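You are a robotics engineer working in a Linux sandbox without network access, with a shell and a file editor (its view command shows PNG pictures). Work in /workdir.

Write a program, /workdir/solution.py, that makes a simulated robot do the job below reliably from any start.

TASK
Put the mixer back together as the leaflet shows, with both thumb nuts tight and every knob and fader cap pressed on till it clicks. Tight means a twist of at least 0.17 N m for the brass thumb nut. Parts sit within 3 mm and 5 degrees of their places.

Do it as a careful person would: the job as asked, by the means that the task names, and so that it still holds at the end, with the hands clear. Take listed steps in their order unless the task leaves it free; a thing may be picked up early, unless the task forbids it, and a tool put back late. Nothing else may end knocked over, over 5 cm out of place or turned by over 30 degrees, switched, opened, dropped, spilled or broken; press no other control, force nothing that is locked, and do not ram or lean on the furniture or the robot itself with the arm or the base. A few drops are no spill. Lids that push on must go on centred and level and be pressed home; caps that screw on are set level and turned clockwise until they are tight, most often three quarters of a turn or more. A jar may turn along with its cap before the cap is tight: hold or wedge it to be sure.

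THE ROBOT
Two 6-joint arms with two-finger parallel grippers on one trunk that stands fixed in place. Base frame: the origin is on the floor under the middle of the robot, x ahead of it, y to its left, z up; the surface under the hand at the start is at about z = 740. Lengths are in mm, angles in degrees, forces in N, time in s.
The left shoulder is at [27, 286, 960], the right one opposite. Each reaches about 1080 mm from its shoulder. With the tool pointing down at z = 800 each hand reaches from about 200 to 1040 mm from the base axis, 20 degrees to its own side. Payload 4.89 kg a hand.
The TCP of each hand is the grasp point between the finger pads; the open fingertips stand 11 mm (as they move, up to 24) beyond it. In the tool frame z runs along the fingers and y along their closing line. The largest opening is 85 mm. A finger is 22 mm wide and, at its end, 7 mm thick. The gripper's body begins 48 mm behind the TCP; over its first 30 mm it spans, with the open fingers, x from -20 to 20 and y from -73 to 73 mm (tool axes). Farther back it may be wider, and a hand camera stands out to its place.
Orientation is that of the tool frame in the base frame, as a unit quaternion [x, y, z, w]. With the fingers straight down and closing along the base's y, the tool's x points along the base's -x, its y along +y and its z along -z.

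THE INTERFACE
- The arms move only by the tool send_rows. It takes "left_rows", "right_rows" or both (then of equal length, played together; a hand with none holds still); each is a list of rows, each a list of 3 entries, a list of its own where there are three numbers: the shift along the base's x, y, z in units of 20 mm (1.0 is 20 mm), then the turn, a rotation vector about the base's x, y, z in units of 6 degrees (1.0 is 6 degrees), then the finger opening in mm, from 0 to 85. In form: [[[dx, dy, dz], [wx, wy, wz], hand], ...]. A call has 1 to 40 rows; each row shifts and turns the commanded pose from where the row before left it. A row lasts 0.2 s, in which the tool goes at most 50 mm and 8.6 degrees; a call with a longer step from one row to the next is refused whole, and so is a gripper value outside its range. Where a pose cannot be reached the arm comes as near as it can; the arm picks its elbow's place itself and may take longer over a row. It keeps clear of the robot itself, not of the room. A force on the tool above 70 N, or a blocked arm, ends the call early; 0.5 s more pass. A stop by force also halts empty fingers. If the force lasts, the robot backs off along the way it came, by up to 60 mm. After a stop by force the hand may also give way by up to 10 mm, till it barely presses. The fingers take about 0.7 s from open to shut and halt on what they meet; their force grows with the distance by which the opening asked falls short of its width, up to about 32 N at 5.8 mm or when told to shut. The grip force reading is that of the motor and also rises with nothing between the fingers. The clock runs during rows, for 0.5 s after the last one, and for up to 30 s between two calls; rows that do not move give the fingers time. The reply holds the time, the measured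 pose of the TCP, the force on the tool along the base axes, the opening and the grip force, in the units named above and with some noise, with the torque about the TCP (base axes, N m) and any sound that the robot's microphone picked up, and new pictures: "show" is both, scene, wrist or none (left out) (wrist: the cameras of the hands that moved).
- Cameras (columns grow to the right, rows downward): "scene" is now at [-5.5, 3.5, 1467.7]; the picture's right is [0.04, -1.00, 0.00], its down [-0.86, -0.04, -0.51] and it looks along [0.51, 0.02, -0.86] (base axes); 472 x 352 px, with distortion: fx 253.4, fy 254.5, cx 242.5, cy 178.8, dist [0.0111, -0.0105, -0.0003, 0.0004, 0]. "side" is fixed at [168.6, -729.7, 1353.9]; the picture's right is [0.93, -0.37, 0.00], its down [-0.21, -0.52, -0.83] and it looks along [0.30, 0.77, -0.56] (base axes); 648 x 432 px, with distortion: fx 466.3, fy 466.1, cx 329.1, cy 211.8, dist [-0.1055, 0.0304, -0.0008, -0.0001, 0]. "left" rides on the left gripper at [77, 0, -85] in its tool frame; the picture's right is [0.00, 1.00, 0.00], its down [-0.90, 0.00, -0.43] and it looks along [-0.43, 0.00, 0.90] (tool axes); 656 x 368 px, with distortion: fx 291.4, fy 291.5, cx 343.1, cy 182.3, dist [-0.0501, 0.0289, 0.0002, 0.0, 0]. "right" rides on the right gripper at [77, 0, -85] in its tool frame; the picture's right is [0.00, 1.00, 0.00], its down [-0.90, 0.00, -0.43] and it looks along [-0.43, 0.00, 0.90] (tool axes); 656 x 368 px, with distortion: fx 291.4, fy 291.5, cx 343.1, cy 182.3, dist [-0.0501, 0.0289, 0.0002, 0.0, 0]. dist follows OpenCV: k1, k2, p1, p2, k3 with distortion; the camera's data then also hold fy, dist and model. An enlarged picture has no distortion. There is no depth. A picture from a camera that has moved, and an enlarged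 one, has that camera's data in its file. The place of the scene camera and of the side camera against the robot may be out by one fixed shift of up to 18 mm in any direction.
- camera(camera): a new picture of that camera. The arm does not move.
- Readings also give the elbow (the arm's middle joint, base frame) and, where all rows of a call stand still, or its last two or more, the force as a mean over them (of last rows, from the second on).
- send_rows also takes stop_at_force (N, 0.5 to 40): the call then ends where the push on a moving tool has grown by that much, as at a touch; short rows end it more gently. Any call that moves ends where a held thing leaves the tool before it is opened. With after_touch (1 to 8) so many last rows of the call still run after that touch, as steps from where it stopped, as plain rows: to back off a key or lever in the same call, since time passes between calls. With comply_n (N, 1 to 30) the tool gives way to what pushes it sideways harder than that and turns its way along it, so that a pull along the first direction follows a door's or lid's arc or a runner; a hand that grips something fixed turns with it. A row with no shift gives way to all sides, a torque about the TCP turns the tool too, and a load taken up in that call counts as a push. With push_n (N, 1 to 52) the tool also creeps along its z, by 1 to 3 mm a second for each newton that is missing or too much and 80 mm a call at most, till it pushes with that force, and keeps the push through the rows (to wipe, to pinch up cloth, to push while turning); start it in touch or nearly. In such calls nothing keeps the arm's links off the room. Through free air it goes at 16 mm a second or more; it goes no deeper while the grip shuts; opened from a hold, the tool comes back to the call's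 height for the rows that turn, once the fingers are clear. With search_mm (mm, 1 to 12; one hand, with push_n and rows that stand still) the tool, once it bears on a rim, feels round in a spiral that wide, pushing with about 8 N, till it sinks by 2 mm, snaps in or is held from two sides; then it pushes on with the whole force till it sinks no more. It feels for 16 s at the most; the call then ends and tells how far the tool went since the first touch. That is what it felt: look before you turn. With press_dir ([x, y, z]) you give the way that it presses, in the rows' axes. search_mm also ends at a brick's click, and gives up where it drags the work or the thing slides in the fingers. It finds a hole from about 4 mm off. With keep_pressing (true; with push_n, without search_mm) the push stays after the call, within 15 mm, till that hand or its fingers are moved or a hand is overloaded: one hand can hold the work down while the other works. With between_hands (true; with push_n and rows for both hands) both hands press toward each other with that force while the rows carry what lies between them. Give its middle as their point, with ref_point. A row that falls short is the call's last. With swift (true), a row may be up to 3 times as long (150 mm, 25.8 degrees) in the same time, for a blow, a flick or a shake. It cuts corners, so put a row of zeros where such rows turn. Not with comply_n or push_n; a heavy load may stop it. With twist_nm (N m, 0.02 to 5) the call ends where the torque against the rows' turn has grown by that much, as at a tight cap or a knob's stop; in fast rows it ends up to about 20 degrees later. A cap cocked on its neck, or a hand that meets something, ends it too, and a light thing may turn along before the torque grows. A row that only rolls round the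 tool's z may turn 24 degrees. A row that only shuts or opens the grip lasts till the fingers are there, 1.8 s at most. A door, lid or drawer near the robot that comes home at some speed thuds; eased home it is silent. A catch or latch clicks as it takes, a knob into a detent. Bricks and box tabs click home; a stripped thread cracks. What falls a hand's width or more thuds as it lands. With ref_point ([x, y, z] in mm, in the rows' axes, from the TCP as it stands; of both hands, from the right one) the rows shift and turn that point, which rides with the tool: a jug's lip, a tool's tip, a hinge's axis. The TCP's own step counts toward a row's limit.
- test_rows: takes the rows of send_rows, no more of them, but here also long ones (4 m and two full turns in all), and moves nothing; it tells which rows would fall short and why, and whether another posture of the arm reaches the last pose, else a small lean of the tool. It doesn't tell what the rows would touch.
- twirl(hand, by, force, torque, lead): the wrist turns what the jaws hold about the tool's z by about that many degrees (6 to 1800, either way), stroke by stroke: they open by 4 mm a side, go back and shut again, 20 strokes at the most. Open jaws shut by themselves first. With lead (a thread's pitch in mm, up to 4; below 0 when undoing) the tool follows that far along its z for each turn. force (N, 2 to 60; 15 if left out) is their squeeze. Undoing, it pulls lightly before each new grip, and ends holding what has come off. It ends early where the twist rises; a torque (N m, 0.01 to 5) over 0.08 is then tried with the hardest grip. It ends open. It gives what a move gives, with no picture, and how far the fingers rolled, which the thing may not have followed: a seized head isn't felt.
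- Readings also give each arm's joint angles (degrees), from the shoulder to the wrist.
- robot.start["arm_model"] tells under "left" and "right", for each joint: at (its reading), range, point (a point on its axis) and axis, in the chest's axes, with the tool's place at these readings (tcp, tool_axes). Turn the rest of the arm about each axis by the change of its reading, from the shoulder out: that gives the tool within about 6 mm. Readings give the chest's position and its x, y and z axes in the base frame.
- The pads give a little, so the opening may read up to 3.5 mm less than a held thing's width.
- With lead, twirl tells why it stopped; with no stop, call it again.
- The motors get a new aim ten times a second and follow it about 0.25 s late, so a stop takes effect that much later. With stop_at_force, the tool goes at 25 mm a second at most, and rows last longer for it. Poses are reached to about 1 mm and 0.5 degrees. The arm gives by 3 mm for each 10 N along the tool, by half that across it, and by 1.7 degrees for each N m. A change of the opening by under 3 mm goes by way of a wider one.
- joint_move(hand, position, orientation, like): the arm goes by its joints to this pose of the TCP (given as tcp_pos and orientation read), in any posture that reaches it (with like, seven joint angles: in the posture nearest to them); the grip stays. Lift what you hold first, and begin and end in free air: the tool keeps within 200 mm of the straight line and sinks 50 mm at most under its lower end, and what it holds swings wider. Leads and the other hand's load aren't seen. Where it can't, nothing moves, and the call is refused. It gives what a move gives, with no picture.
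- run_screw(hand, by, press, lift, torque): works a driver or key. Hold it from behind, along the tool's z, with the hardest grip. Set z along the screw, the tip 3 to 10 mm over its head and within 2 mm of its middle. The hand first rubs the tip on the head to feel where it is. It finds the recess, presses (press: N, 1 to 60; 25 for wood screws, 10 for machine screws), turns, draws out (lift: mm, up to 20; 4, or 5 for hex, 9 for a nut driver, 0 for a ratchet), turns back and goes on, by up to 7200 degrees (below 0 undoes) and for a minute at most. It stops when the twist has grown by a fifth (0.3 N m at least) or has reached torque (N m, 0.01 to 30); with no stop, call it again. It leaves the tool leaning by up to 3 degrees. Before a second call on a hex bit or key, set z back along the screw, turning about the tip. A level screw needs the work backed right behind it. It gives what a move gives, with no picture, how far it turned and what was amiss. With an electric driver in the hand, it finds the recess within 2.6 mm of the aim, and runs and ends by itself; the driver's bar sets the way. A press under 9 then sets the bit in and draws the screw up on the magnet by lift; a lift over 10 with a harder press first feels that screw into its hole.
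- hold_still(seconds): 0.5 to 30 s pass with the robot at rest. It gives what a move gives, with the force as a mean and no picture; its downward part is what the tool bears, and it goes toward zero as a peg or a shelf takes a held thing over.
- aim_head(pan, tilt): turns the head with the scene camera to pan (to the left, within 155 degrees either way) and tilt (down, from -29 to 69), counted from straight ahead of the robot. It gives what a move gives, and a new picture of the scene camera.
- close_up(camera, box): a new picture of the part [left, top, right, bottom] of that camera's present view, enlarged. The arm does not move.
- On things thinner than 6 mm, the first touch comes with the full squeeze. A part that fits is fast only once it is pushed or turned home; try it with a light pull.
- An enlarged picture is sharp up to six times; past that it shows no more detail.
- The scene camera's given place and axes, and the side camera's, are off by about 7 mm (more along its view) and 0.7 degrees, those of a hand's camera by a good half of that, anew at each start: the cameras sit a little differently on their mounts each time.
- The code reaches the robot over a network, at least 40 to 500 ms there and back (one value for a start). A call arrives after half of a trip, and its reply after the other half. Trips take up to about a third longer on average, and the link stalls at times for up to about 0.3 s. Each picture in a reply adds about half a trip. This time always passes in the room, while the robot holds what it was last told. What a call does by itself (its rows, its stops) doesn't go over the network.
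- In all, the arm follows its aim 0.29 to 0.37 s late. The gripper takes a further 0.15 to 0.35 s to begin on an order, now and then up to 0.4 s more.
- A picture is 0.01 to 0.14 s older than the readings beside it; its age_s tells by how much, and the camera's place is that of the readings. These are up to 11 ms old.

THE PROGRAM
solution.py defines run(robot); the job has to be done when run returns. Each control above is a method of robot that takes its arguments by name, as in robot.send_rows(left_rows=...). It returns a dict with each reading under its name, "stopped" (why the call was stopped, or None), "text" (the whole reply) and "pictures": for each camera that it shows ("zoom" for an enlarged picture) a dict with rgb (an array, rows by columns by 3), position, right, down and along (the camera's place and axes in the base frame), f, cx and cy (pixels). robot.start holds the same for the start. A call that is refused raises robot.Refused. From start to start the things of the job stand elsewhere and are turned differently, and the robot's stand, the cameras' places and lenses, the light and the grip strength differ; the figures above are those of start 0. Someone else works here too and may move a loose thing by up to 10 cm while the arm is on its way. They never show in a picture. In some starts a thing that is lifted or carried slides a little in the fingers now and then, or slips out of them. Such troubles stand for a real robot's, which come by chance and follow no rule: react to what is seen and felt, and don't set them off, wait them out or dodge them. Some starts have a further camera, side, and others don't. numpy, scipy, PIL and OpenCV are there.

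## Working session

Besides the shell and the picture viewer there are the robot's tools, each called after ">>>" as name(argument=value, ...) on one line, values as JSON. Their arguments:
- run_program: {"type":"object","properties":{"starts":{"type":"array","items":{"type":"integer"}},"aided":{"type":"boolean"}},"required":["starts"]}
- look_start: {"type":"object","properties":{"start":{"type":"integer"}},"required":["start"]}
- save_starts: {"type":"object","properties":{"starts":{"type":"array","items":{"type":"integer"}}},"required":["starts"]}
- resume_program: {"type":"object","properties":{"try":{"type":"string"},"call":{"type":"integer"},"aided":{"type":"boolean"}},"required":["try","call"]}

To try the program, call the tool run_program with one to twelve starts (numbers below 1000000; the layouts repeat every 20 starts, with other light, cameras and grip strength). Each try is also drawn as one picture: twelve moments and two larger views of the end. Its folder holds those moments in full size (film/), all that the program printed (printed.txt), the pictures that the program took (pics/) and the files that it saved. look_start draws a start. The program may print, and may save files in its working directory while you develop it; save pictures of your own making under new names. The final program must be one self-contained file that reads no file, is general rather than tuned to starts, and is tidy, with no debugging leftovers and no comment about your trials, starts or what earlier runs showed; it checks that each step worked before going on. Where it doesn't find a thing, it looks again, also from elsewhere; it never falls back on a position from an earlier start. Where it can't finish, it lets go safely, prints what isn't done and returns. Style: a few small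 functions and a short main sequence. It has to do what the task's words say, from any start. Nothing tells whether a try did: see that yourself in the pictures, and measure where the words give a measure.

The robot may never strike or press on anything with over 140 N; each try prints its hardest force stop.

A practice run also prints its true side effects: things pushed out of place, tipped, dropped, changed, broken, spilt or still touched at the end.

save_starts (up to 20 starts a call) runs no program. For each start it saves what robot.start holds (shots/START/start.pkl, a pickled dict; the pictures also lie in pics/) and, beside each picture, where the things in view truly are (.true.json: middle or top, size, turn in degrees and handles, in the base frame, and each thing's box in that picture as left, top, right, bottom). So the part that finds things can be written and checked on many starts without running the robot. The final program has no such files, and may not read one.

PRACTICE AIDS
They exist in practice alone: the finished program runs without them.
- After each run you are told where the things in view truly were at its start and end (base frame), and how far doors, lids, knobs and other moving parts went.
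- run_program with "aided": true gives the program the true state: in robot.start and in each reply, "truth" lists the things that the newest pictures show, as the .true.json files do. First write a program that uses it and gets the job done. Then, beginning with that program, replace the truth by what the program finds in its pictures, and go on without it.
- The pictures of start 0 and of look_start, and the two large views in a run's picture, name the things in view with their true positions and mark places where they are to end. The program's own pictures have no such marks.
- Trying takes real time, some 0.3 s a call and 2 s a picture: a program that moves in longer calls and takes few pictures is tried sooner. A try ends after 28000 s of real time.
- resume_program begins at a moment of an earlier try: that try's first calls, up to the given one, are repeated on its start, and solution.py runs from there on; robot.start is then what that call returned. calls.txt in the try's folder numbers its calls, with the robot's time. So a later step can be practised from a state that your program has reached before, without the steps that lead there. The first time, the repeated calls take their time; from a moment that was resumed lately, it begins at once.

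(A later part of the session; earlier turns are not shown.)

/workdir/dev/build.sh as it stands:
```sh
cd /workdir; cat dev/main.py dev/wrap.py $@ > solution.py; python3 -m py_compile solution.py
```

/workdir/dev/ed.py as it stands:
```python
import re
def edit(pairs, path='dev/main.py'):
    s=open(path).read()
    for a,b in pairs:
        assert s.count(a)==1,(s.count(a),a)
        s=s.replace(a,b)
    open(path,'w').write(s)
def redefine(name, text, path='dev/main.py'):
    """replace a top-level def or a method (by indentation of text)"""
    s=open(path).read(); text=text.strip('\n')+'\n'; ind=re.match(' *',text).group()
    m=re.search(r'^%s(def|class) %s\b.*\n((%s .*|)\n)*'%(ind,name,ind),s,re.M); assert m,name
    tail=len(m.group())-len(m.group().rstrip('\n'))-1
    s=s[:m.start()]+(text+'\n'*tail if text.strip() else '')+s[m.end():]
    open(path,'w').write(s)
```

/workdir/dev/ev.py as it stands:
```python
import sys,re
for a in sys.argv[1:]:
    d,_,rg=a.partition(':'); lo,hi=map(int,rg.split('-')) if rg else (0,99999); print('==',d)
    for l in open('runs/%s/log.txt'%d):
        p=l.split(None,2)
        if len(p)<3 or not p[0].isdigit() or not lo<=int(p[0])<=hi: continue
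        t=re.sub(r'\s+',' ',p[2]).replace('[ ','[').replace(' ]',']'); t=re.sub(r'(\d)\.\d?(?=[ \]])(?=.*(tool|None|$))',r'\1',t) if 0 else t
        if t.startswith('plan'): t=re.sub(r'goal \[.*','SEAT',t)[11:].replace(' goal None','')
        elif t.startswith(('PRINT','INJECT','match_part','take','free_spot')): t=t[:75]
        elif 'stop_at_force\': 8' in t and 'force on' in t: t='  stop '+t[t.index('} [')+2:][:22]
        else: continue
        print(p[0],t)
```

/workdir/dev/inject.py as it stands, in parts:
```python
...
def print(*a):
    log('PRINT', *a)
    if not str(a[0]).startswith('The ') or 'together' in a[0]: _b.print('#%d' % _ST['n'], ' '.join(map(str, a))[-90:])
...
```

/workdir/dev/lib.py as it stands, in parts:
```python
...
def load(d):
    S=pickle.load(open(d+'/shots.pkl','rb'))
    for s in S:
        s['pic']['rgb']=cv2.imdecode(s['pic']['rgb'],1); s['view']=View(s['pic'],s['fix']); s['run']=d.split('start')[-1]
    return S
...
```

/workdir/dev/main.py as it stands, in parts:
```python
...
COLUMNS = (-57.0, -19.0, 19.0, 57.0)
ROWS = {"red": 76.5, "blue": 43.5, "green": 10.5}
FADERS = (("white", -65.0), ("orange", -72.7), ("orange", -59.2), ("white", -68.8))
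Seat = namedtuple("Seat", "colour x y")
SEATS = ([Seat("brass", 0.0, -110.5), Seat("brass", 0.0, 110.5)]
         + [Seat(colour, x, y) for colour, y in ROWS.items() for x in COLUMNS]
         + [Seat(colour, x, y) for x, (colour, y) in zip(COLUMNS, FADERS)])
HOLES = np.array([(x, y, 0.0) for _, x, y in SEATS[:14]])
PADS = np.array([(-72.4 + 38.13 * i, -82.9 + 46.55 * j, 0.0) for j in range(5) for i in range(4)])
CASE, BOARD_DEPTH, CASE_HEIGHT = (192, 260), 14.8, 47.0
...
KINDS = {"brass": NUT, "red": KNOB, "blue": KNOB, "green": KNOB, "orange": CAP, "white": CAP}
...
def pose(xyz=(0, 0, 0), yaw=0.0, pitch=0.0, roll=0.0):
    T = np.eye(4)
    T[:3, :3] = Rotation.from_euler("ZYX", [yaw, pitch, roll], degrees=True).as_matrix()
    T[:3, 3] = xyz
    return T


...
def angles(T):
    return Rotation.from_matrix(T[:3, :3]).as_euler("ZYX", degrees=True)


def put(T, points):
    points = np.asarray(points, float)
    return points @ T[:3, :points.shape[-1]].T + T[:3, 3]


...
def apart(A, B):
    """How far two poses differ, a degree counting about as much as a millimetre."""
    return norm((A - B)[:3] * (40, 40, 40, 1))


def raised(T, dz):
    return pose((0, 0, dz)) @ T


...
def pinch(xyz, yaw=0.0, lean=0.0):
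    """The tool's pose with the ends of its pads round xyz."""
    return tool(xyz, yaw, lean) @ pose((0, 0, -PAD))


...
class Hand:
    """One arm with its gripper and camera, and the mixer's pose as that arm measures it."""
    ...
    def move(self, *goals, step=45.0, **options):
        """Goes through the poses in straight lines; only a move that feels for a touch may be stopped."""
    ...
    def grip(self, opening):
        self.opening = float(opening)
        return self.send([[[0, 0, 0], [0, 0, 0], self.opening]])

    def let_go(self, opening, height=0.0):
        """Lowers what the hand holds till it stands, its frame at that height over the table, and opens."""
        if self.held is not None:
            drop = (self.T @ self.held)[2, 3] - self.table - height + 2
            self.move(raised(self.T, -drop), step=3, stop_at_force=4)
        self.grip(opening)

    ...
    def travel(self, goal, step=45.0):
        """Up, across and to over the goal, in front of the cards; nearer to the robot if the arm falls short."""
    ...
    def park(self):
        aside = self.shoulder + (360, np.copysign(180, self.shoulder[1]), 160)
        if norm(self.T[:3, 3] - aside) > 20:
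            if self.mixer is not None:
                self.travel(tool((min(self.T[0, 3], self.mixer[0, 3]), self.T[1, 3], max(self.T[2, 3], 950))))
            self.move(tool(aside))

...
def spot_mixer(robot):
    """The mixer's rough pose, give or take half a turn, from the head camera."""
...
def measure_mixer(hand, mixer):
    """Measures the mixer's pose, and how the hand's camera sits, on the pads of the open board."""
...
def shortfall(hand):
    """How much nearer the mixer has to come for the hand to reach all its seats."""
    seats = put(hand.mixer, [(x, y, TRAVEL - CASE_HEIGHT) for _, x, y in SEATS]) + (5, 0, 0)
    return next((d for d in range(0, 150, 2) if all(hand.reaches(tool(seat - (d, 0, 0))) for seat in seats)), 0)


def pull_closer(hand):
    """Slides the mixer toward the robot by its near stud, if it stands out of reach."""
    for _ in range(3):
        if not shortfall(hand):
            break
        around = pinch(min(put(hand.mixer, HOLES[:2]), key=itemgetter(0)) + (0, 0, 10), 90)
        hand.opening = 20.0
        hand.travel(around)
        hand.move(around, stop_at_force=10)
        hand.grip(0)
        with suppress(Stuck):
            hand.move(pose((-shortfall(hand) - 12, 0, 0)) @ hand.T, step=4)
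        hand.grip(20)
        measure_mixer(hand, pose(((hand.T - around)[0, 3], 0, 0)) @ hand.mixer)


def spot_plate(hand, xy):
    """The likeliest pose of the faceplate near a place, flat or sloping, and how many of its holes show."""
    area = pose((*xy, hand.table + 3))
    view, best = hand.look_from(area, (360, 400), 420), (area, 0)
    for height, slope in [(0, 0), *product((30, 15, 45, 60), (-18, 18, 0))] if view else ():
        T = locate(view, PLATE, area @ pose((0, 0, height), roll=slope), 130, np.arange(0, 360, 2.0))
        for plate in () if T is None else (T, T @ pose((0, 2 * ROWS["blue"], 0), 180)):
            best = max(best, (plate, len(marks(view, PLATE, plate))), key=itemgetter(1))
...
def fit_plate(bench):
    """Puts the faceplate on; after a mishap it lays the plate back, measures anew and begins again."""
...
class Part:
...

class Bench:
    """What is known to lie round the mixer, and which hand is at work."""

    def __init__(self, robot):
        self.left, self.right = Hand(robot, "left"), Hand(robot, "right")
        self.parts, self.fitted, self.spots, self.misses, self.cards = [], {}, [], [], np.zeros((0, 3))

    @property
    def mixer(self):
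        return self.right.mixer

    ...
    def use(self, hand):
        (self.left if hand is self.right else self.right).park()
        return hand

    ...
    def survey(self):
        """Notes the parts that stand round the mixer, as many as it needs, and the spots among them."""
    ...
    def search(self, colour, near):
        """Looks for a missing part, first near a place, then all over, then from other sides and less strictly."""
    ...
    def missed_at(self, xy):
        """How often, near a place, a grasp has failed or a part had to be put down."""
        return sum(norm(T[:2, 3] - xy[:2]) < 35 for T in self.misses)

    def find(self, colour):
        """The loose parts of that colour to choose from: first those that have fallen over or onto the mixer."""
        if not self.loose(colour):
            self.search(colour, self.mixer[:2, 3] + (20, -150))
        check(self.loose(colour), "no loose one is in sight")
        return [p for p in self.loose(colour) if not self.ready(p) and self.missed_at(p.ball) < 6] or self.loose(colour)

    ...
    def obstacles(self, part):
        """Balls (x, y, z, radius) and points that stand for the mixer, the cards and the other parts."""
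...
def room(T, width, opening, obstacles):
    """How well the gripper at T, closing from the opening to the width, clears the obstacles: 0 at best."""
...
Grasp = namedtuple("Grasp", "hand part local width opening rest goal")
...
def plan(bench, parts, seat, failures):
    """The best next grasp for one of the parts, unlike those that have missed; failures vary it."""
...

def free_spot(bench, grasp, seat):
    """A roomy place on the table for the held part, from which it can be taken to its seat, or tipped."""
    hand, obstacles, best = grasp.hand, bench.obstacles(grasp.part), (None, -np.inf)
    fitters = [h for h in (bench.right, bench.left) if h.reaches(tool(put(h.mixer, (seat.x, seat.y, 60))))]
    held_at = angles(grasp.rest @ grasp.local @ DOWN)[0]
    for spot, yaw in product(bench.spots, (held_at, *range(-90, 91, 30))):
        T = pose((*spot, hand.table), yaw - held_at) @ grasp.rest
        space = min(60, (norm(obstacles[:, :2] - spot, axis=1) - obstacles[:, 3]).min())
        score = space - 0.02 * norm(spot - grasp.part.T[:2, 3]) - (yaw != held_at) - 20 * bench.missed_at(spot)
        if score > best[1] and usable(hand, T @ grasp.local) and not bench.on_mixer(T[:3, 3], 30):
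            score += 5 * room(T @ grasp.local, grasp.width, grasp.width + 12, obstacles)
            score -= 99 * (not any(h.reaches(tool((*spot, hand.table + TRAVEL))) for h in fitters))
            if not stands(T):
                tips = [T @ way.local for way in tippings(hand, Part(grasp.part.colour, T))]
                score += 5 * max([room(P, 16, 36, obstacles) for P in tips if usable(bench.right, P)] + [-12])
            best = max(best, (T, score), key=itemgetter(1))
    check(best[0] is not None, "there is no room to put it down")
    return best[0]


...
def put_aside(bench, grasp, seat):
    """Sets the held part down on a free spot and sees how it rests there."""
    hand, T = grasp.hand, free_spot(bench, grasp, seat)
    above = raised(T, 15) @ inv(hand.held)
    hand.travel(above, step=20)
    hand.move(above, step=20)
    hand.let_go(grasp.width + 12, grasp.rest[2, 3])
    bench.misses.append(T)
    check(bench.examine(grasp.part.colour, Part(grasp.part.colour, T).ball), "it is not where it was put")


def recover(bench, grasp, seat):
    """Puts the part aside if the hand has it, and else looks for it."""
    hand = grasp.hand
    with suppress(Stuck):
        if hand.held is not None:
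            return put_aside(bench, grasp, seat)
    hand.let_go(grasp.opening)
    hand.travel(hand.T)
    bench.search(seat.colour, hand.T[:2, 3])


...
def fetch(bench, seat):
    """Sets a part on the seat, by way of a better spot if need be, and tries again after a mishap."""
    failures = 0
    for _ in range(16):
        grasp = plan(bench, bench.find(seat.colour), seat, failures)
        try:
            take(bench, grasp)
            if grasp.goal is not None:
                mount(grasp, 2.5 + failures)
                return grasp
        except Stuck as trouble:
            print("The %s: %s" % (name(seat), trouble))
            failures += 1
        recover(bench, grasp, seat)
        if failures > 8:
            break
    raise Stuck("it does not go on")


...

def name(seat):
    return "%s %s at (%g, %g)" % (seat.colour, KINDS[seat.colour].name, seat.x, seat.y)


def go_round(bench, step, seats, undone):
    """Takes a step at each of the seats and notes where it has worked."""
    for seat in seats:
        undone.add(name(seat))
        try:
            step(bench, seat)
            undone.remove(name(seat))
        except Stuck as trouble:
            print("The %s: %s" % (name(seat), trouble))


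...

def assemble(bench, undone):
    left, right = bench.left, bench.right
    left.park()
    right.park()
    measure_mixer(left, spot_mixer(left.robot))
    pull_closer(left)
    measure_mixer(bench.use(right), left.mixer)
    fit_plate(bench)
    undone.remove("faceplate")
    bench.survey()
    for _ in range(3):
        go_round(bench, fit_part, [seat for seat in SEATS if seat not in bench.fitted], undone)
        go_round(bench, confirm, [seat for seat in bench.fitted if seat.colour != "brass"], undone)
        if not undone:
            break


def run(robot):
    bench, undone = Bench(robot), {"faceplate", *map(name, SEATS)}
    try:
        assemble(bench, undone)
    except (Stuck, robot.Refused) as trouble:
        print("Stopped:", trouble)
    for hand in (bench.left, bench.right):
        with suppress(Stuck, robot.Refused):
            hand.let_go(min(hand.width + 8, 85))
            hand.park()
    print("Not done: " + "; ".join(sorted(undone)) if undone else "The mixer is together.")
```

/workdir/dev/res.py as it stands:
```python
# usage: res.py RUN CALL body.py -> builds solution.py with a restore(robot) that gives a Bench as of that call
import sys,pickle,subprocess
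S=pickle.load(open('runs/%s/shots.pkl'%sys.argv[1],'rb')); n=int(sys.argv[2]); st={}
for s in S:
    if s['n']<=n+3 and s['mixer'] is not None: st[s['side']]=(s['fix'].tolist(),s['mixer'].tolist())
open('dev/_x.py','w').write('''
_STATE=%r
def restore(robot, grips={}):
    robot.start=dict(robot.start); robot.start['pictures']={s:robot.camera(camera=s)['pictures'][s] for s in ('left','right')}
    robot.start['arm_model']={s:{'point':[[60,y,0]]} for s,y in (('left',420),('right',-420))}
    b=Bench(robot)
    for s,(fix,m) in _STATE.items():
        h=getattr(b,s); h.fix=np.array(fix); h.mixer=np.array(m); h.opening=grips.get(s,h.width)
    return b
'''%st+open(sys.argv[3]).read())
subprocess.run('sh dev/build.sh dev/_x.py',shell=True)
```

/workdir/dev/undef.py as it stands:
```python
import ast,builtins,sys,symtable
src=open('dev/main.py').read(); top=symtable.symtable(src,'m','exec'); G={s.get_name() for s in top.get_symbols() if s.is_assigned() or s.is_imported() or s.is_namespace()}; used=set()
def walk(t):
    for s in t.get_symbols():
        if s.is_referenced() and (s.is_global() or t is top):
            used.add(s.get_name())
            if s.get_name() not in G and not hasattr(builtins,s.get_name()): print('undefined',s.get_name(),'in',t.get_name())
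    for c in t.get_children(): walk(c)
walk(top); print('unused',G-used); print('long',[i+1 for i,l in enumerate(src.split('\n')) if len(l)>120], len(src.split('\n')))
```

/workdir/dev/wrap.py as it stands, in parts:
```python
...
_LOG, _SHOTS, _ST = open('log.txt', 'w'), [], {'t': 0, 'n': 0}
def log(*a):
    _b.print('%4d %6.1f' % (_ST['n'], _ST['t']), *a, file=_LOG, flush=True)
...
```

```bash
cd /workdir; python3 - <<'E'
import sys; sys.path.insert(0,'dev')
from ed import *
edit([
('''        self.parts, self.fitted, self.spots, self.misses, self.cards = [], {}, [], [], np.zeros((0, 3))
''','''        self.parts, self.fitted, self.spots, self.misses, self.cards = [], {}, [], [], np.zeros((0, 3))
        self.undone = {"faceplate", *map(name, SEATS)}
'''),
('''def free_spot(bench''','''def with_room(bench, grasp):
    """The grasp itself or, where fitted parts hem it in, one that pulls off the nearest of them."""
    part = grasp.part
    gaps = {seat: norm((other.part.ball - part.ball)[:2]) for seat, other in bench.fitted.items()}
    near = [seat for seat in sorted(gaps, key=gaps.get) if gaps[seat] < 35 and seat not in NUT_SEATS]
    space = room(part.T @ grasp.local, grasp.width, grasp.opening, bench.obstacles(part))
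    if not near or space > -6 and bench.missed_at(part.ball) < 2:
        return grasp
    bench.undone.add(name(near[0]))
    bench.parts.append(bench.fitted.pop(near[0]).part)
    return plan(bench, bench.parts[-1:], near[0], 0)


def free_spot(bench'''),
('''    hand.travel(above, step=20)
    hand.move(above, step=20)
''','''    hand.move(raised(hand.T, 15), step=2)
    hand.travel(above, step=20)
    hand.move(above, step=20)
'''),
('bench.search(seat.colour, hand.T[:2, 3])','bench.search(grasp.part.colour, hand.T[:2, 3])'),
('''    for _ in range(16):
        grasp = plan(bench, bench.find(seat.colour), seat, failures)
''','''    for _ in range(20):
        grasp = with_room(bench, plan(bench, bench.find(seat.colour), seat, failures))
'''),
('''SEATS = ([Seat("brass", 0.0, -110.5), Seat("brass", 0.0, 110.5)]
         + [Seat(colour, x, y) for colour, y in ROWS.items() for x in COLUMNS]
         + [Seat(colour, x, y) for x, (colour, y) in zip(COLUMNS, FADERS)])
HOLES = np.array([(x, y, 0.0) for _, x, y in SEATS[:14]])
''','''NUT_SEATS = [Seat("brass", 0.0, -110.5), Seat("brass", 0.0, 110.5)]
KNOB_SEATS = [Seat(colour, x, y) for colour, y in ROWS.items() for x in COLUMNS]
CAP_SEATS = [Seat(colour, x, y) for x, (colour, y) in zip(COLUMNS, FADERS)]
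SEATS = NUT_SEATS + KNOB_SEATS + CAP_SEATS
HOLES = np.array([(x, y, 0.0) for _, x, y in NUT_SEATS + KNOB_SEATS])
'''),
])
redefine('name','')
edit([('''class Bench:''','''def name(seat):
    return "%s %s at (%g, %g)" % (seat.colour, KINDS[seat.colour].name, seat.x, seat.y)


class Bench:''')])
redefine('go_round','''
def go_round(bench, step, seats):
    """Takes a step at each of the seats and notes where it has worked."""
    for seat in seats:
        bench.undone.add(name(seat))
        try:
            step(bench, seat)
            bench.undone.remove(name(seat))
        except Stuck as trouble:
            print("The %s: %s" % (name(seat), trouble))
''')
redefine('assemble','''
def fit_parts(bench, seats):
    """Fits parts to the seats from left to right, so that few are carried over others, and checks them over."""
    seats = sorted(seats, key=lambda seat: -put(bench.mixer, (seat.x, seat.y))[1])
    for _ in range(4):
        go_round(bench, fit_part, [seat for seat in seats if seat not in bench.fitted])
        go_round(bench, confirm, [seat for seat in seats if seat in bench.fitted and seat not in NUT_SEATS])
        if bench.undone.isdisjoint(map(name, seats)):
            break


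def assemble(bench):
    left, right = bench.left, bench.right
    left.park()
    right.park()
    measure_mixer(left, spot_mixer(left.robot))
    pull_closer(left)
    measure_mixer(bench.use(right), left.mixer)
    fit_plate(bench)
    bench.undone.remove("faceplate")
    bench.survey()
    fit_parts(bench, NUT_SEATS)
    fit_parts(bench, KNOB_SEATS + CAP_SEATS)
''')
redefine('run','''
def run(robot):
    bench = Bench(robot)
    try:
        assemble(bench)
    except (Stuck, robot.Refused) as trouble:
        print("Stopped:", trouble)
    for hand in (bench.left, bench.right):
        with suppress(Stuck, robot.Refused):
            hand.let_go(min(hand.width + 8, 85))
            hand.park()
    print("Not done: " + "; ".join(sorted(bench.undone)) if bench.undone else "The mixer is together.")
''')
E
python3 dev/undef.py; grep -n "^def fit_part\b" -A12 dev/main.py; grep -n "fit_part None" runs/025_start115/log.txt | cut -c1-100 | head -12
```

```text
unused {'run', '_'}
long [] 1222
1165:def fit_part(bench, seat):
1166-    grasp = bench.fitted[seat] = fetch(bench, seat)
1167-    grasp.part.T = grasp.goal
1168-    if grasp.part.kind is NUT:
1169-        tighten(grasp.hand, grasp.goal)
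1170-    grasp.hand.grip(grasp.width + 7)
1171-    confirm(bench, seat)
1172-
1173-
1174-def go_round(bench, step, seats):
1175-    """Takes a step at each of the seats and notes where it has worked."""
1176-    for seat in seats:
1177-        bench.undone.add(name(seat))
45: 127  301.1 fit_part None =========== Seat(colour='red', x=-57.0, y=76.5)
73: 186  435.9 fit_part None =========== Seat(colour='red', x=-19.0, y=76.5)
83: 201  466.1 fit_part None =========== Seat(colour='red', x=19.0, y=76.5)
93: 213  490.9 fit_part None =========== Seat(colour='red', x=57.0, y=76.5)
103: 226  518.5 fit_part None =========== Seat(colour='blue', x=-57.0, y=43.5)
131: 283  648.3 fit_part None =========== Seat(colour='blue', x=-19.0, y=43.5)
141: 295  675.0 fit_part None =========== Seat(colour='blue', x=19.0, y=43.5)
151: 307  703.4 fit_part None =========== Seat(colour='blue', x=57.0, y=43.5)
161: 319  730.6 fit_part None =========== Seat(colour='green', x=-57.0, y=10.5)
171: 332  758.9 fit_part None =========== Seat(colour='green', x=-19.0, y=10.5)
233: 493 1139.9 fit_part None =========== Seat(colour='green', x=19.0, y=10.5)
308: 690 1586.2 fit_part None =========== Seat(colour='white', x=-57.0, y=-65.0)
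```

```bash
cd /workdir; cat > dev/mk.py <<'E'
import sys,subprocess
run,call,n,colour=sys.argv[1:5]
open('dev/_b.py','w').write('''
def experiment(robot):
    b=restore(robot); _ST['bench']=b; h=b.right; at=h.T[:2,3].copy()
    for s in KNOB_SEATS[:%s]:
        T=h.mixer@pose((s.x,s.y,0)); p=Part(s.colour,T)
        b.fitted[s]=Grasp(h,p,pinch((0,0,13),-angles(T)[0]),17,29,np.eye(4),T)
    h.grip(40); b.survey(); b.search(%r,at)
    b.undone=set()
    fit_parts(b,KNOB_SEATS[:%s+1]); print('undone',b.undone); h.park()
'''%(n,colour,n))
subprocess.run('python3 dev/res.py %s %s dev/_b.py'%(run,call),shell=True)
E
python3 dev/mk.py 025_start115 339 10 green; sed -n 336,343p runs/025_start115/calls.txt
```

```text
336 770.4 s send_rows
337 772.7 s send_rows
338 774.3 s send_rows
339 781.5 s send_rows
340 783.4 s send_rows
341 785.2 s send_rows
342 786.8 s send_rows
343 791.9 s send_rows
```

>>> resume_program(try="025_start115", call=339, aided=true)

```text
start 115: the program ran to its end; ended at 1367 s after 264 calls; force stops 0; side effects: none; picture: runs/026_start115/film.png
truly, at the start (base frame, mm): open mixer middle [476.0, -3.0, 770.0], turned -89.0 degrees; mixer faceplate middle [420.0, 235.0, 751.0], turned -97.0 degrees; brass thumb nut middle [597.0, -175.0, 747.0], turned 70.0 degrees; brass thumb nut middle [664.0, -300.0, 747.0], turned 155.0 degrees; red mixer knob middle [542.0, -340.0, 749.0], turned 1.0 degrees; red mixer knob middle [383.0, -299.0, 749.0], turned -127.0 degrees; red mixer knob middle [301.0, -82.0, 749.0], turned -79.0 degrees; red mixer knob middle [414.0, -241.0, 749.0], turned 176.0 degrees; blue mixer knob middle [620.0, -250.0, 749.0], turned 26.0 degrees; blue mixer knob middle [338.0, -263.0, 749.0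], turned 158.0 degrees; blue mixer knob middle [552.0, -189.0, 749.0], turned -118.0 degrees; blue mixer knob middle [587.0, -309.0, 749.0], turned 86.0 degrees; green mixer knob middle [476.0, -173.0, 749.0], turned 69.0 degrees; green mixer knob middle [639.0, 10.0, 749.0], turned 34.0 degrees; green mixer knob middle [345.0, -167.0, 749.0], turned 85.0 degrees; green mixer knob middle [357.0, -207.0, 749.0], turned -89.0 degrees
truly, at the end (base frame, mm): open mixer middle [476.0, -3.0, 770.0], turned -90.0 degrees; mixer faceplate middle [476.0, -3.0, 795.0], turned -89.0 degrees; brass thumb nut middle [597.0, -175.0, 747.0], turned 70.0 degrees; brass thumb nut middle [664.0, -300.0, 747.0], turned 155.0 degrees; red mixer knob middle [551.0, -22.0, 797.0], turned -89.0 degrees; red mixer knob middle [551.0, 16.0, 797.0], turned -91.0 degrees; red mixer knob middle [551.0, 54.0, 797.0], turned -90.0 degrees; red mixer knob middle [551.0, -60.0, 797.0], turned -88.0 degrees; blue mixer knob middle [518.0, -22.0, 797.0], turned -89.0 degrees; blue mixer knob middle [518.0, 16.0, 797.0], turned -89.0 degrees; blue mixer knob middle [518.0, 54.0, 797.0], turned -88.0 degrees; blue mixer knob middle [518.0, -60.0, 797.0], turned -89.0 degrees; green mixer knob middle [485.0, -22.0, 797.0], turned -89.0 degrees; green mixer knob middle [639.0, 10.0, 749.0], turned 34.0 degrees; green mixer knob middle [485.0, 16.0, 797.0], turned -91.0 degrees; green mixer knob middle [485.0, 54.0, 797.0], turned -91.0 degrees
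#262 undone set()
```

```bash
cd /workdir; python3 dev/ev.py 026_start115 | grep -v "match_part\|free_spot" | cut -c1-130; grep "pop" runs/026_start115/log.txt | cut -c1-160; python3 dev/mk.py 025_start111 246 5 blue
```

```text
== 026_start115
36 right green at [504.2 4.3 804.4][18. -0. 0.] tool [-87. -0. 0.] w17/29 room -1.2 
36 right blue at [518.8 16.4 786.8][-89.1 0. 0.] tool [15.9 -0. 0.] w17/29 room 5.1 
40 take None w 17.0 held [6.3 -0. 28.8][104.6 -0.2 -0.3] 
57 right green at [504.2 4.3 804.4][18. -0. 0.] tool [-27. 0. 0.] w17/29 room 0.1 
57 right green at [485.8 15.9 786.8][-89.1 0. 0.] tool [-29.1 0. -0.] w17/29 room 5.1 
61 take None w 17.7 held [-0.1 -0. 27.7][60. -0.1 0.] 
78 right green at [504.2 4.3 804.4][18. -0. 0.] tool [33. -0. 0.] w17/24 room 1.6 
78 right blue at [519.4 -21.6 786.8][-89.1 0. 0.] tool [-29.1 0. -0.] w17/24 room 6.4 
82 take None w 17.5 held [0.1 0.1 27.7][60.1 0.3 -0.2] 
99 right green at [504.2 4.3 804.4][18. -0. 0.] tool [-87. -0. 0.] w17/29 room 3.8 
103 take None w 17.6 held [6.1 0. 10.2][-105.2 0.1 0.3] 
120 right green at [549.4 -293.8 757.4][12. 0. 0.] tool [-63. 60. 0.] w17/29 room 8.0 
124 take None w 16.4 held [5.1 0. 18.8][-82.4 -12.5 59.2] 
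141 right green at [543.4 -285.6 748.2][-66. 90. 0.] tool [-66. 60. -0.] w17/29 room 8.0 
145 take None w 16.7 held [0.4 -0.1 30.7][-0.3 30.3 0.2] 
162 right green at [537.2 -236.1 739.8][-90. 0. 0.] tool [-0. -0. 0.] w17/29 room 8.0 SEAT
167 take None w 16.8 held [0.1 0. 26.4][90.4 0. 0.3] 
202 right blue at [502.6 -174.8 739.8][-90. 0. 0.] tool [-0. -0. 0.] w17/29 room 8.0 SEAT
207 take None w 16.9 held [0.2 0. 27.9][90.2 0. 0.3] 
215 right green at [631.9 -237.3 739.8][108. 0. 0.] tool [-72. -0. 0.] w17/29 room 8.0 SEAT
220 take None w 16.6 held [-0.5 0. 28.2][179.9 -0.3 0.2] 
227 right blue at [356.9 -230.8 739.8][-90. 0. 0.] tool [-0. -0. 0.] w17/29 room 8.0 SEAT
232 take None w 17.0 held [-0.6 -0.1 27.][89.6 -0.5 -0.3] 
262 PRINT undone set() 
  41  879.4     ['put_aside', 'move'] {} [525.9, 18.0, 829.5] F [0.8, -0.5, 0.0] w 17.0  {'heard': 'pop'}
  62  932.0     ['put_aside', 'move'] {} [485.5, 15.1, 829.1] F [0.4, -0.1, 0.4] w 17.7  {'heard': 'pop'}
  83  985.0     ['put_aside', 'move'] {} [520.0, -21.7, 828.4] F [-1.0, 0.2, 0.3] w 17.5  {'heard': 'pop'}
```

>>> resume_program(try="025_start111", call=246, aided=true)

```text
start 111: the program ran to its end; ended at 1030 s after 241 calls; force stops 0; side effects: none; picture: runs/027_start111/film.png
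truly, at the start (base frame, mm): open mixer middle [450.0, 174.0, 770.0], turned 90.0 degrees; mixer faceplate middle [553.0, 391.0, 751.0], turned -92.0 degrees; brass thumb nut middle [681.0, 205.0, 747.0], turned -55.0 degrees; brass thumb nut middle [396.0, -135.0, 747.0], turned 175.0 degrees; red mixer knob middle [646.0, -18.0, 749.0], turned 1.0 degrees; red mixer knob middle [599.0, -81.0, 749.0], turned -180.0 degrees; red mixer knob middle [455.0, -1.0, 749.0], turned 138.0 degrees; red mixer knob middle [669.0, -125.0, 749.0], turned -141.0 degrees; blue mixer knob middle [460.0, -42.0, 749.0], turned 43.0 degrees; blue mixer knob middle [350.0, 9.0, 749.0], turned 21.0 degrees; blue mixer knob middle [410.0, -77.0, 749.0], turned -67.0 degrees; blue mixer knob middle [624.0, 217.0, 749.0], turned -108.0 degrees; green mixer knob middle [726.0, -31.0, 749.0], turned 160.0 degrees; green mixer knob middle [572.0, 55.0, 749.0], turned -9.0 degrees; green mixer knob middle [456.0, -145.0, 749.0], turned -4.0 degrees; green mixer knob middle [395.0, 0.0, 749.0], turned -62.0 degrees
truly, at the end (base frame, mm): open mixer middle [450.0, 174.0, 770.0], turned 90.0 degrees; mixer faceplate middle [450.0, 175.0, 795.0], turned 90.0 degrees; brass thumb nut middle [681.0, 205.0, 747.0], turned -55.0 degrees; brass thumb nut middle [396.0, -135.0, 747.0], turned 175.0 degrees; red mixer knob middle [375.0, 155.0, 797.0], turned 89.0 degrees; red mixer knob middle [375.0, 193.0, 797.0], turned 90.0 degrees; red mixer knob middle [374.0, 117.0, 797.0], turned 88.0 degrees; red mixer knob middle [375.0, 231.0, 797.0], turned 89.0 degrees; blue mixer knob middle [408.0, 155.0, 797.0], turned 88.0 degrees; blue mixer knob middle [407.0, 117.0, 797.0], turned 90.0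 degrees; blue mixer knob middle [410.0, -77.0, 749.0], turned -67.0 degrees; blue mixer knob middle [624.0, 217.0, 749.0], turned -108.0 degrees; green mixer knob middle [726.0, -31.0, 749.0], turned 160.0 degrees; green mixer knob middle [572.0, 55.0, 749.0], turned -9.0 degrees; green mixer knob middle [456.0, -145.0, 749.0], turned -4.0 degrees; green mixer knob middle [395.0, 0.0, 749.0], turned -62.0 degrees
#102 The blue knob at (-19, 43.5): the fingers do not get round it
#186 The red knob at (-57, 76.5): the fingers did not close on it
#239 undone set()
```

```bash
cd /workdir; python3 dev/ev.py 027_start111 | grep -v "free_spot" | cut -c1-130 | uniq
```

```text
== 027_start111
36 match_part [400.8 126.5 794.6][132. 90. 0.] 
36 right blue at [400.8 126.5 794.6][132. 90. 0.] tool [-48. 0. 0.] w17/21 room -1.2 
36 right blue at [408. 117.4 786.2][89.8 0. -0.] tool [-30.2 -0. 0.] w17/29 room 4.3 
40 take None w 17.3 held [6.8 -0. 28.4][-120.4 0.2 -0.2] 
57 match_part [491.6 -4.6 739.2][90. 0. 0.] 
57 right blue at [400.8 126.5 794.6][132. 90. 0.] tool [-48. 0. 0.] w17/21 room -1.2 
57 right red at [375. 117.6 786.2][89.8 0. -0.] tool [14.8 0. 0.] w17/29 room 6.4 
61 take None w 17.2 held [-7.2 0. 27.8][-74.7 -0.1 -0.4] 
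78 match_part [491.8 -73.6 739.2][90. 0. 0.] 
78 right blue at [400.8 126.5 794.6][132. 90. 0.] tool [-48. 0. 0.] w17/21 room 3.4 
81   stop [394.6, 133.4, 817.3] 
82 take None w 16.6 held [-9.3 -0. 22.8][156. 89.8 -24.] 
99 match_part [641.4 80.8 747.6][-90. 90. 0.] 
99 right blue at [641.4 80.8 747.6][-90. 90. 0.] tool [-90. 60. 0.] w17/29 room 8.0 
102 PRINT The blue knob at (-19, 43.5): the fingers do not get round it 
119 match_part [641.6 80.7 747.6][-90. 90. 0.] 
119 right blue at [641.6 80.7 747.6][-90. 90. 0.] tool [-0. -0. -0.] w18/30 room 8.0 
123 take None w 18.0 held [0.1 9. 19.][63.4 -89.7 26.6] 
140 match_part [561.4 -73.6 747.6][-90. 90. 0.] 
140 right blue at [561.4 -73.6 747.6][-90. 90. 0.] tool [-90. 60. 0.] w17/29 room 8.0 
144 take None w 17.2 held [0.8 0. 30.6][0. 30. -0.2] 
161 match_part [538.3 -171.1 739.2][-126. 0. 0.] 
161 right blue at [491.6 -4.6 739.2][90. 0. 0.] tool [-6. -0. -0.] w17/29 room 8.0 SEAT
166 take None w 16.6 held [-1. 0. 27.3][-96.1 -0.2 -0.1] 
181 right red at [491.8 -73.6 739.2][90. 0. 0.] tool [-0. -0. 0.] w17/29 room 8.0 SEAT
186 PRINT The red knob at (-57, 76.5): the fingers did not close on it 
203 match_part [426.8 -51.5 739.2][90. 0. 0.] 
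203 right red at [426.8 -51.5 739.2][90. 0. 0.] tool [42. 0. 0.] w17/29 room 8.0 SEAT
208 take None w 16.6 held [-0. 0. 28.6][-48.1 -0.3 0.] 
215 right blue at [538.3 -171.1 739.2][-126. 0. 0.] tool [120. -0. 0.] w17/29 room 8.0 SEAT
220 take None w 17.2 held [-0.3 0. 28.6][-114.5 0. 0.] 
239 PRINT undone set() 
```

```bash
cd /workdir; python3 - <<'E'
import sys; sys.path.insert(0,'dev')
from ed import *
redefine('pull_closer','''
def pull_closer(hand):
    """Slides the mixer toward the robot by its near stud."""
    around = pinch(min(put(hand.mixer, HOLES[:2]), key=itemgetter(0)) + (0, 0, 10), 90)
    hand.opening = 20.0
    hand.travel(around)
    hand.move(around, stop_at_force=10)
    hand.grip(0)
    if apart(hand.T, around) < 8 and hand.width > 1.5:
        with suppress(Stuck):
            hand.move(pose((-shortfall(hand) - 12, 0, 0)) @ hand.T, step=4)
    hand.grip(20)


def find_mixer(hand):
    """Measures where the mixer stands, and brings it within reach if it is not."""
    for tries_left in (3, 2, 1, 0):
        hand.park()
        measure_mixer(hand, spot_mixer(hand.robot))
        if not shortfall(hand) or not tries_left:
            break
        pull_closer(hand)
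''')
edit([('''    left, right = bench.left, bench.right
    left.park()
    right.park()
    measure_mixer(left, spot_mixer(left.robot))
    pull_closer(left)
    measure_mixer(bench.use(right), left.mixer)
''','''    find_mixer(bench.use(bench.left))
    measure_mixer(bench.use(bench.right), bench.left.mixer)
''')])
E
python3 dev/undef.py; grep -h "pull_closer" -A1 runs/025_start103/log.txt | cut -c1-150; python3 - <<'E'
import pickle,glob,numpy as np
for f in sorted(glob.glob('/workdir/shots/*/start.pkl'))[:20]:
    s=pickle.load(open(f,'rb')); print(f.split('/')[3],np.round(s['left_tcp_pos']),np.round(s['right_tcp_pos']),end=' | ')
E
cat > dev/_p.py <<'E'
def experiment(robot):
    bench = Bench(robot)
    _g=Hand.grip
    def g(s,o): r=_g(s,o); log('grip',o,s.width); return r
    Hand.grip=g
    find_mixer(bench.use(bench.left))
    measure_mixer(bench.use(bench.right), bench.left.mixer)
E
sh dev/build.sh dev/_p.py
```

```text
unused {'_', 'run'}
long [] 1225
0 [ 536.  164. 1093.] [ 522. -205. 1080.] | 1 [ 604.  438. 1007.] [ 551. -105. 1087.] | 10 [ 709.  329. 1030.] [ 580. -274. 1081.] | 11 [ 534.  268. 1086.] [ 536. -162. 1082.] | 12 [ 545.  267. 1090.] [ 541. -263. 1044.] | 13 [ 654.  161. 1039.] [ 638. -331. 1051.] | 14 [ 617.  282. 1098.] [ 574. -296. 1050.] | 15 [628. 110. 993.] [ 619. -519. 1038.] | 16 [ 608.  354. 1032.] [ 543. -140. 1080.] | 17 [ 592.  184. 1028.] [ 517. -296. 1040.] | 18 [ 579.  132. 1031.] [ 509. -422. 1039.] | 19 [643.  70. 999.] [ 571. -407. 1049.] | 2 [ 558.   45. 1037.] [ 511. -372. 1055.] | 3 [ 588.  180. 1012.] [ 657. -238. 1001.] | 4 [ 513.  227. 1037.] [ 583. -235. 1002.] | 5 [ 526.  195. 1018.] [ 603. -282. 1095.] | 6 [ 533.  173. 1075.] [ 657. -356. 1037.] | 7 [ 585.  238. 1076.] [ 524. -199. 1044.] | 8 [ 633.  408. 1058.] [ 655.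 -155. 1005.] | 9 [ 506.  460. 1076.] [5.610e+02 1.000e+00 1.038e+03] | 
```

>>> run_program(starts=[123], aided=true)

```text
start 123: the program ran to its end; ended at 101 s after 50 calls; force stops 0; side effects: none; picture: runs/028_start123/film.png
truly, at the start (base frame, mm): open mixer middle [832.0, 118.0, 770.0], turned -92.0 degrees; mixer faceplate middle [792.0, 356.0, 751.0], turned -91.0 degrees; brass thumb nut middle [1056.0, -133.0, 747.0], turned -82.0 degrees; brass thumb nut middle [880.0, -58.0, 747.0], turned 81.0 degrees; red mixer knob middle [781.0, -105.0, 749.0], turned -154.0 degrees; red mixer knob middle [903.0, -15.0, 749.0], turned -158.0 degrees; red mixer knob middle [682.0, -64.0, 749.0], turned -179.0 degrees; red mixer knob middle [801.0, -67.0, 749.0], turned -167.0 degrees; blue mixer knob middle [741.0, -162.0, 749.0], turned -28.0 degrees; blue mixer knob middle [932.0, -201.0, 749.0], turned -62.0 degrees; blue mixer knob middle [1018.0, -203.0, 749.0], turned 167.0 degrees; blue mixer knob middle [889.0, -186.0, 749.0], turned 175.0 degrees; green mixer knob middle [736.0, -25.0, 749.0], turned 102.0 degrees; green mixer knob middle [946.0, -158.0, 749.0], turned 97.0 degrees; green mixer knob middle [810.0, -144.0, 749.0], turned -176.0 degrees; green mixer knob middle [942.0, -14.0, 749.0], turned -126.0 degrees
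truly, at the end (base frame, mm): open mixer middle [790.0, 118.0, 770.0], turned -92.0 degrees; mixer faceplate middle [792.0, 356.0, 751.0], turned -91.0 degrees; brass thumb nut middle [1056.0, -133.0, 747.0], turned -82.0 degrees; brass thumb nut middle [880.0, -58.0, 747.0], turned 81.0 degrees; red mixer knob middle [781.0, -105.0, 749.0], turned -154.0 degrees; red mixer knob middle [903.0, -15.0, 749.0], turned -158.0 degrees; red mixer knob middle [682.0, -64.0, 749.0], turned -179.0 degrees; red mixer knob middle [801.0, -67.0, 749.0], turned -167.0 degrees; blue mixer knob middle [741.0, -162.0, 749.0], turned -28.0 degrees; blue mixer knob middle [932.0, -201.0, 749.0], turned -62.0 degrees; blue mixer knob middle [1018.0, -203.0, 749.0], turned 167.0 degrees; blue mixer knob middle [889.0, -186.0, 749.0], turned 175.0 degrees; green mixer knob middle [736.0, -25.0, 749.0], turned 102.0 degrees; green mixer knob middle [946.0, -158.0, 749.0], turned 97.0 degrees; green mixer knob middle [810.0, -144.0, 749.0], turned -176.0 degrees; green mixer knob middle [942.0, -14.0, 749.0], turned -126.0 degrees
```

```bash
cd /workdir; grep "grip\|mixer" runs/028_start123/log.txt | grep -v "grip 85" | cut -c1-110; cp dev/main.py dev/main_029.py; cp dev/main.py solution.py; python3 -m py_compile solution.py
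```

```text
   3    5.1 spot_mixer [823.9 123.2 787. ][88.6  0.   0. ] 
  15   25.5 measure_mixer None left [831.8 118.2 786.8][-92.   0.  -0.] fix [  5.4   1.9 -12.3][-0.  -0.3 -0. 
  18   36.2 grip 0 5.6
  20   41.8 grip 20 20.0
  23   48.7 spot_mixer [783.5 124.7 787. ][87.9  0.   0. ] 
  35   69.7 measure_mixer None left [789.9 119.2 786.6][-91.5   0.    0. ] fix [  4.9   0.9 -12.3][-0.2 -0.2 -
  50  101.2 measure_mixer None right [789.  117.4 786.7][-91.4   0.   -0. ] fix [-1.6  0.2  3.1][-0.5  0.4 -0.
```

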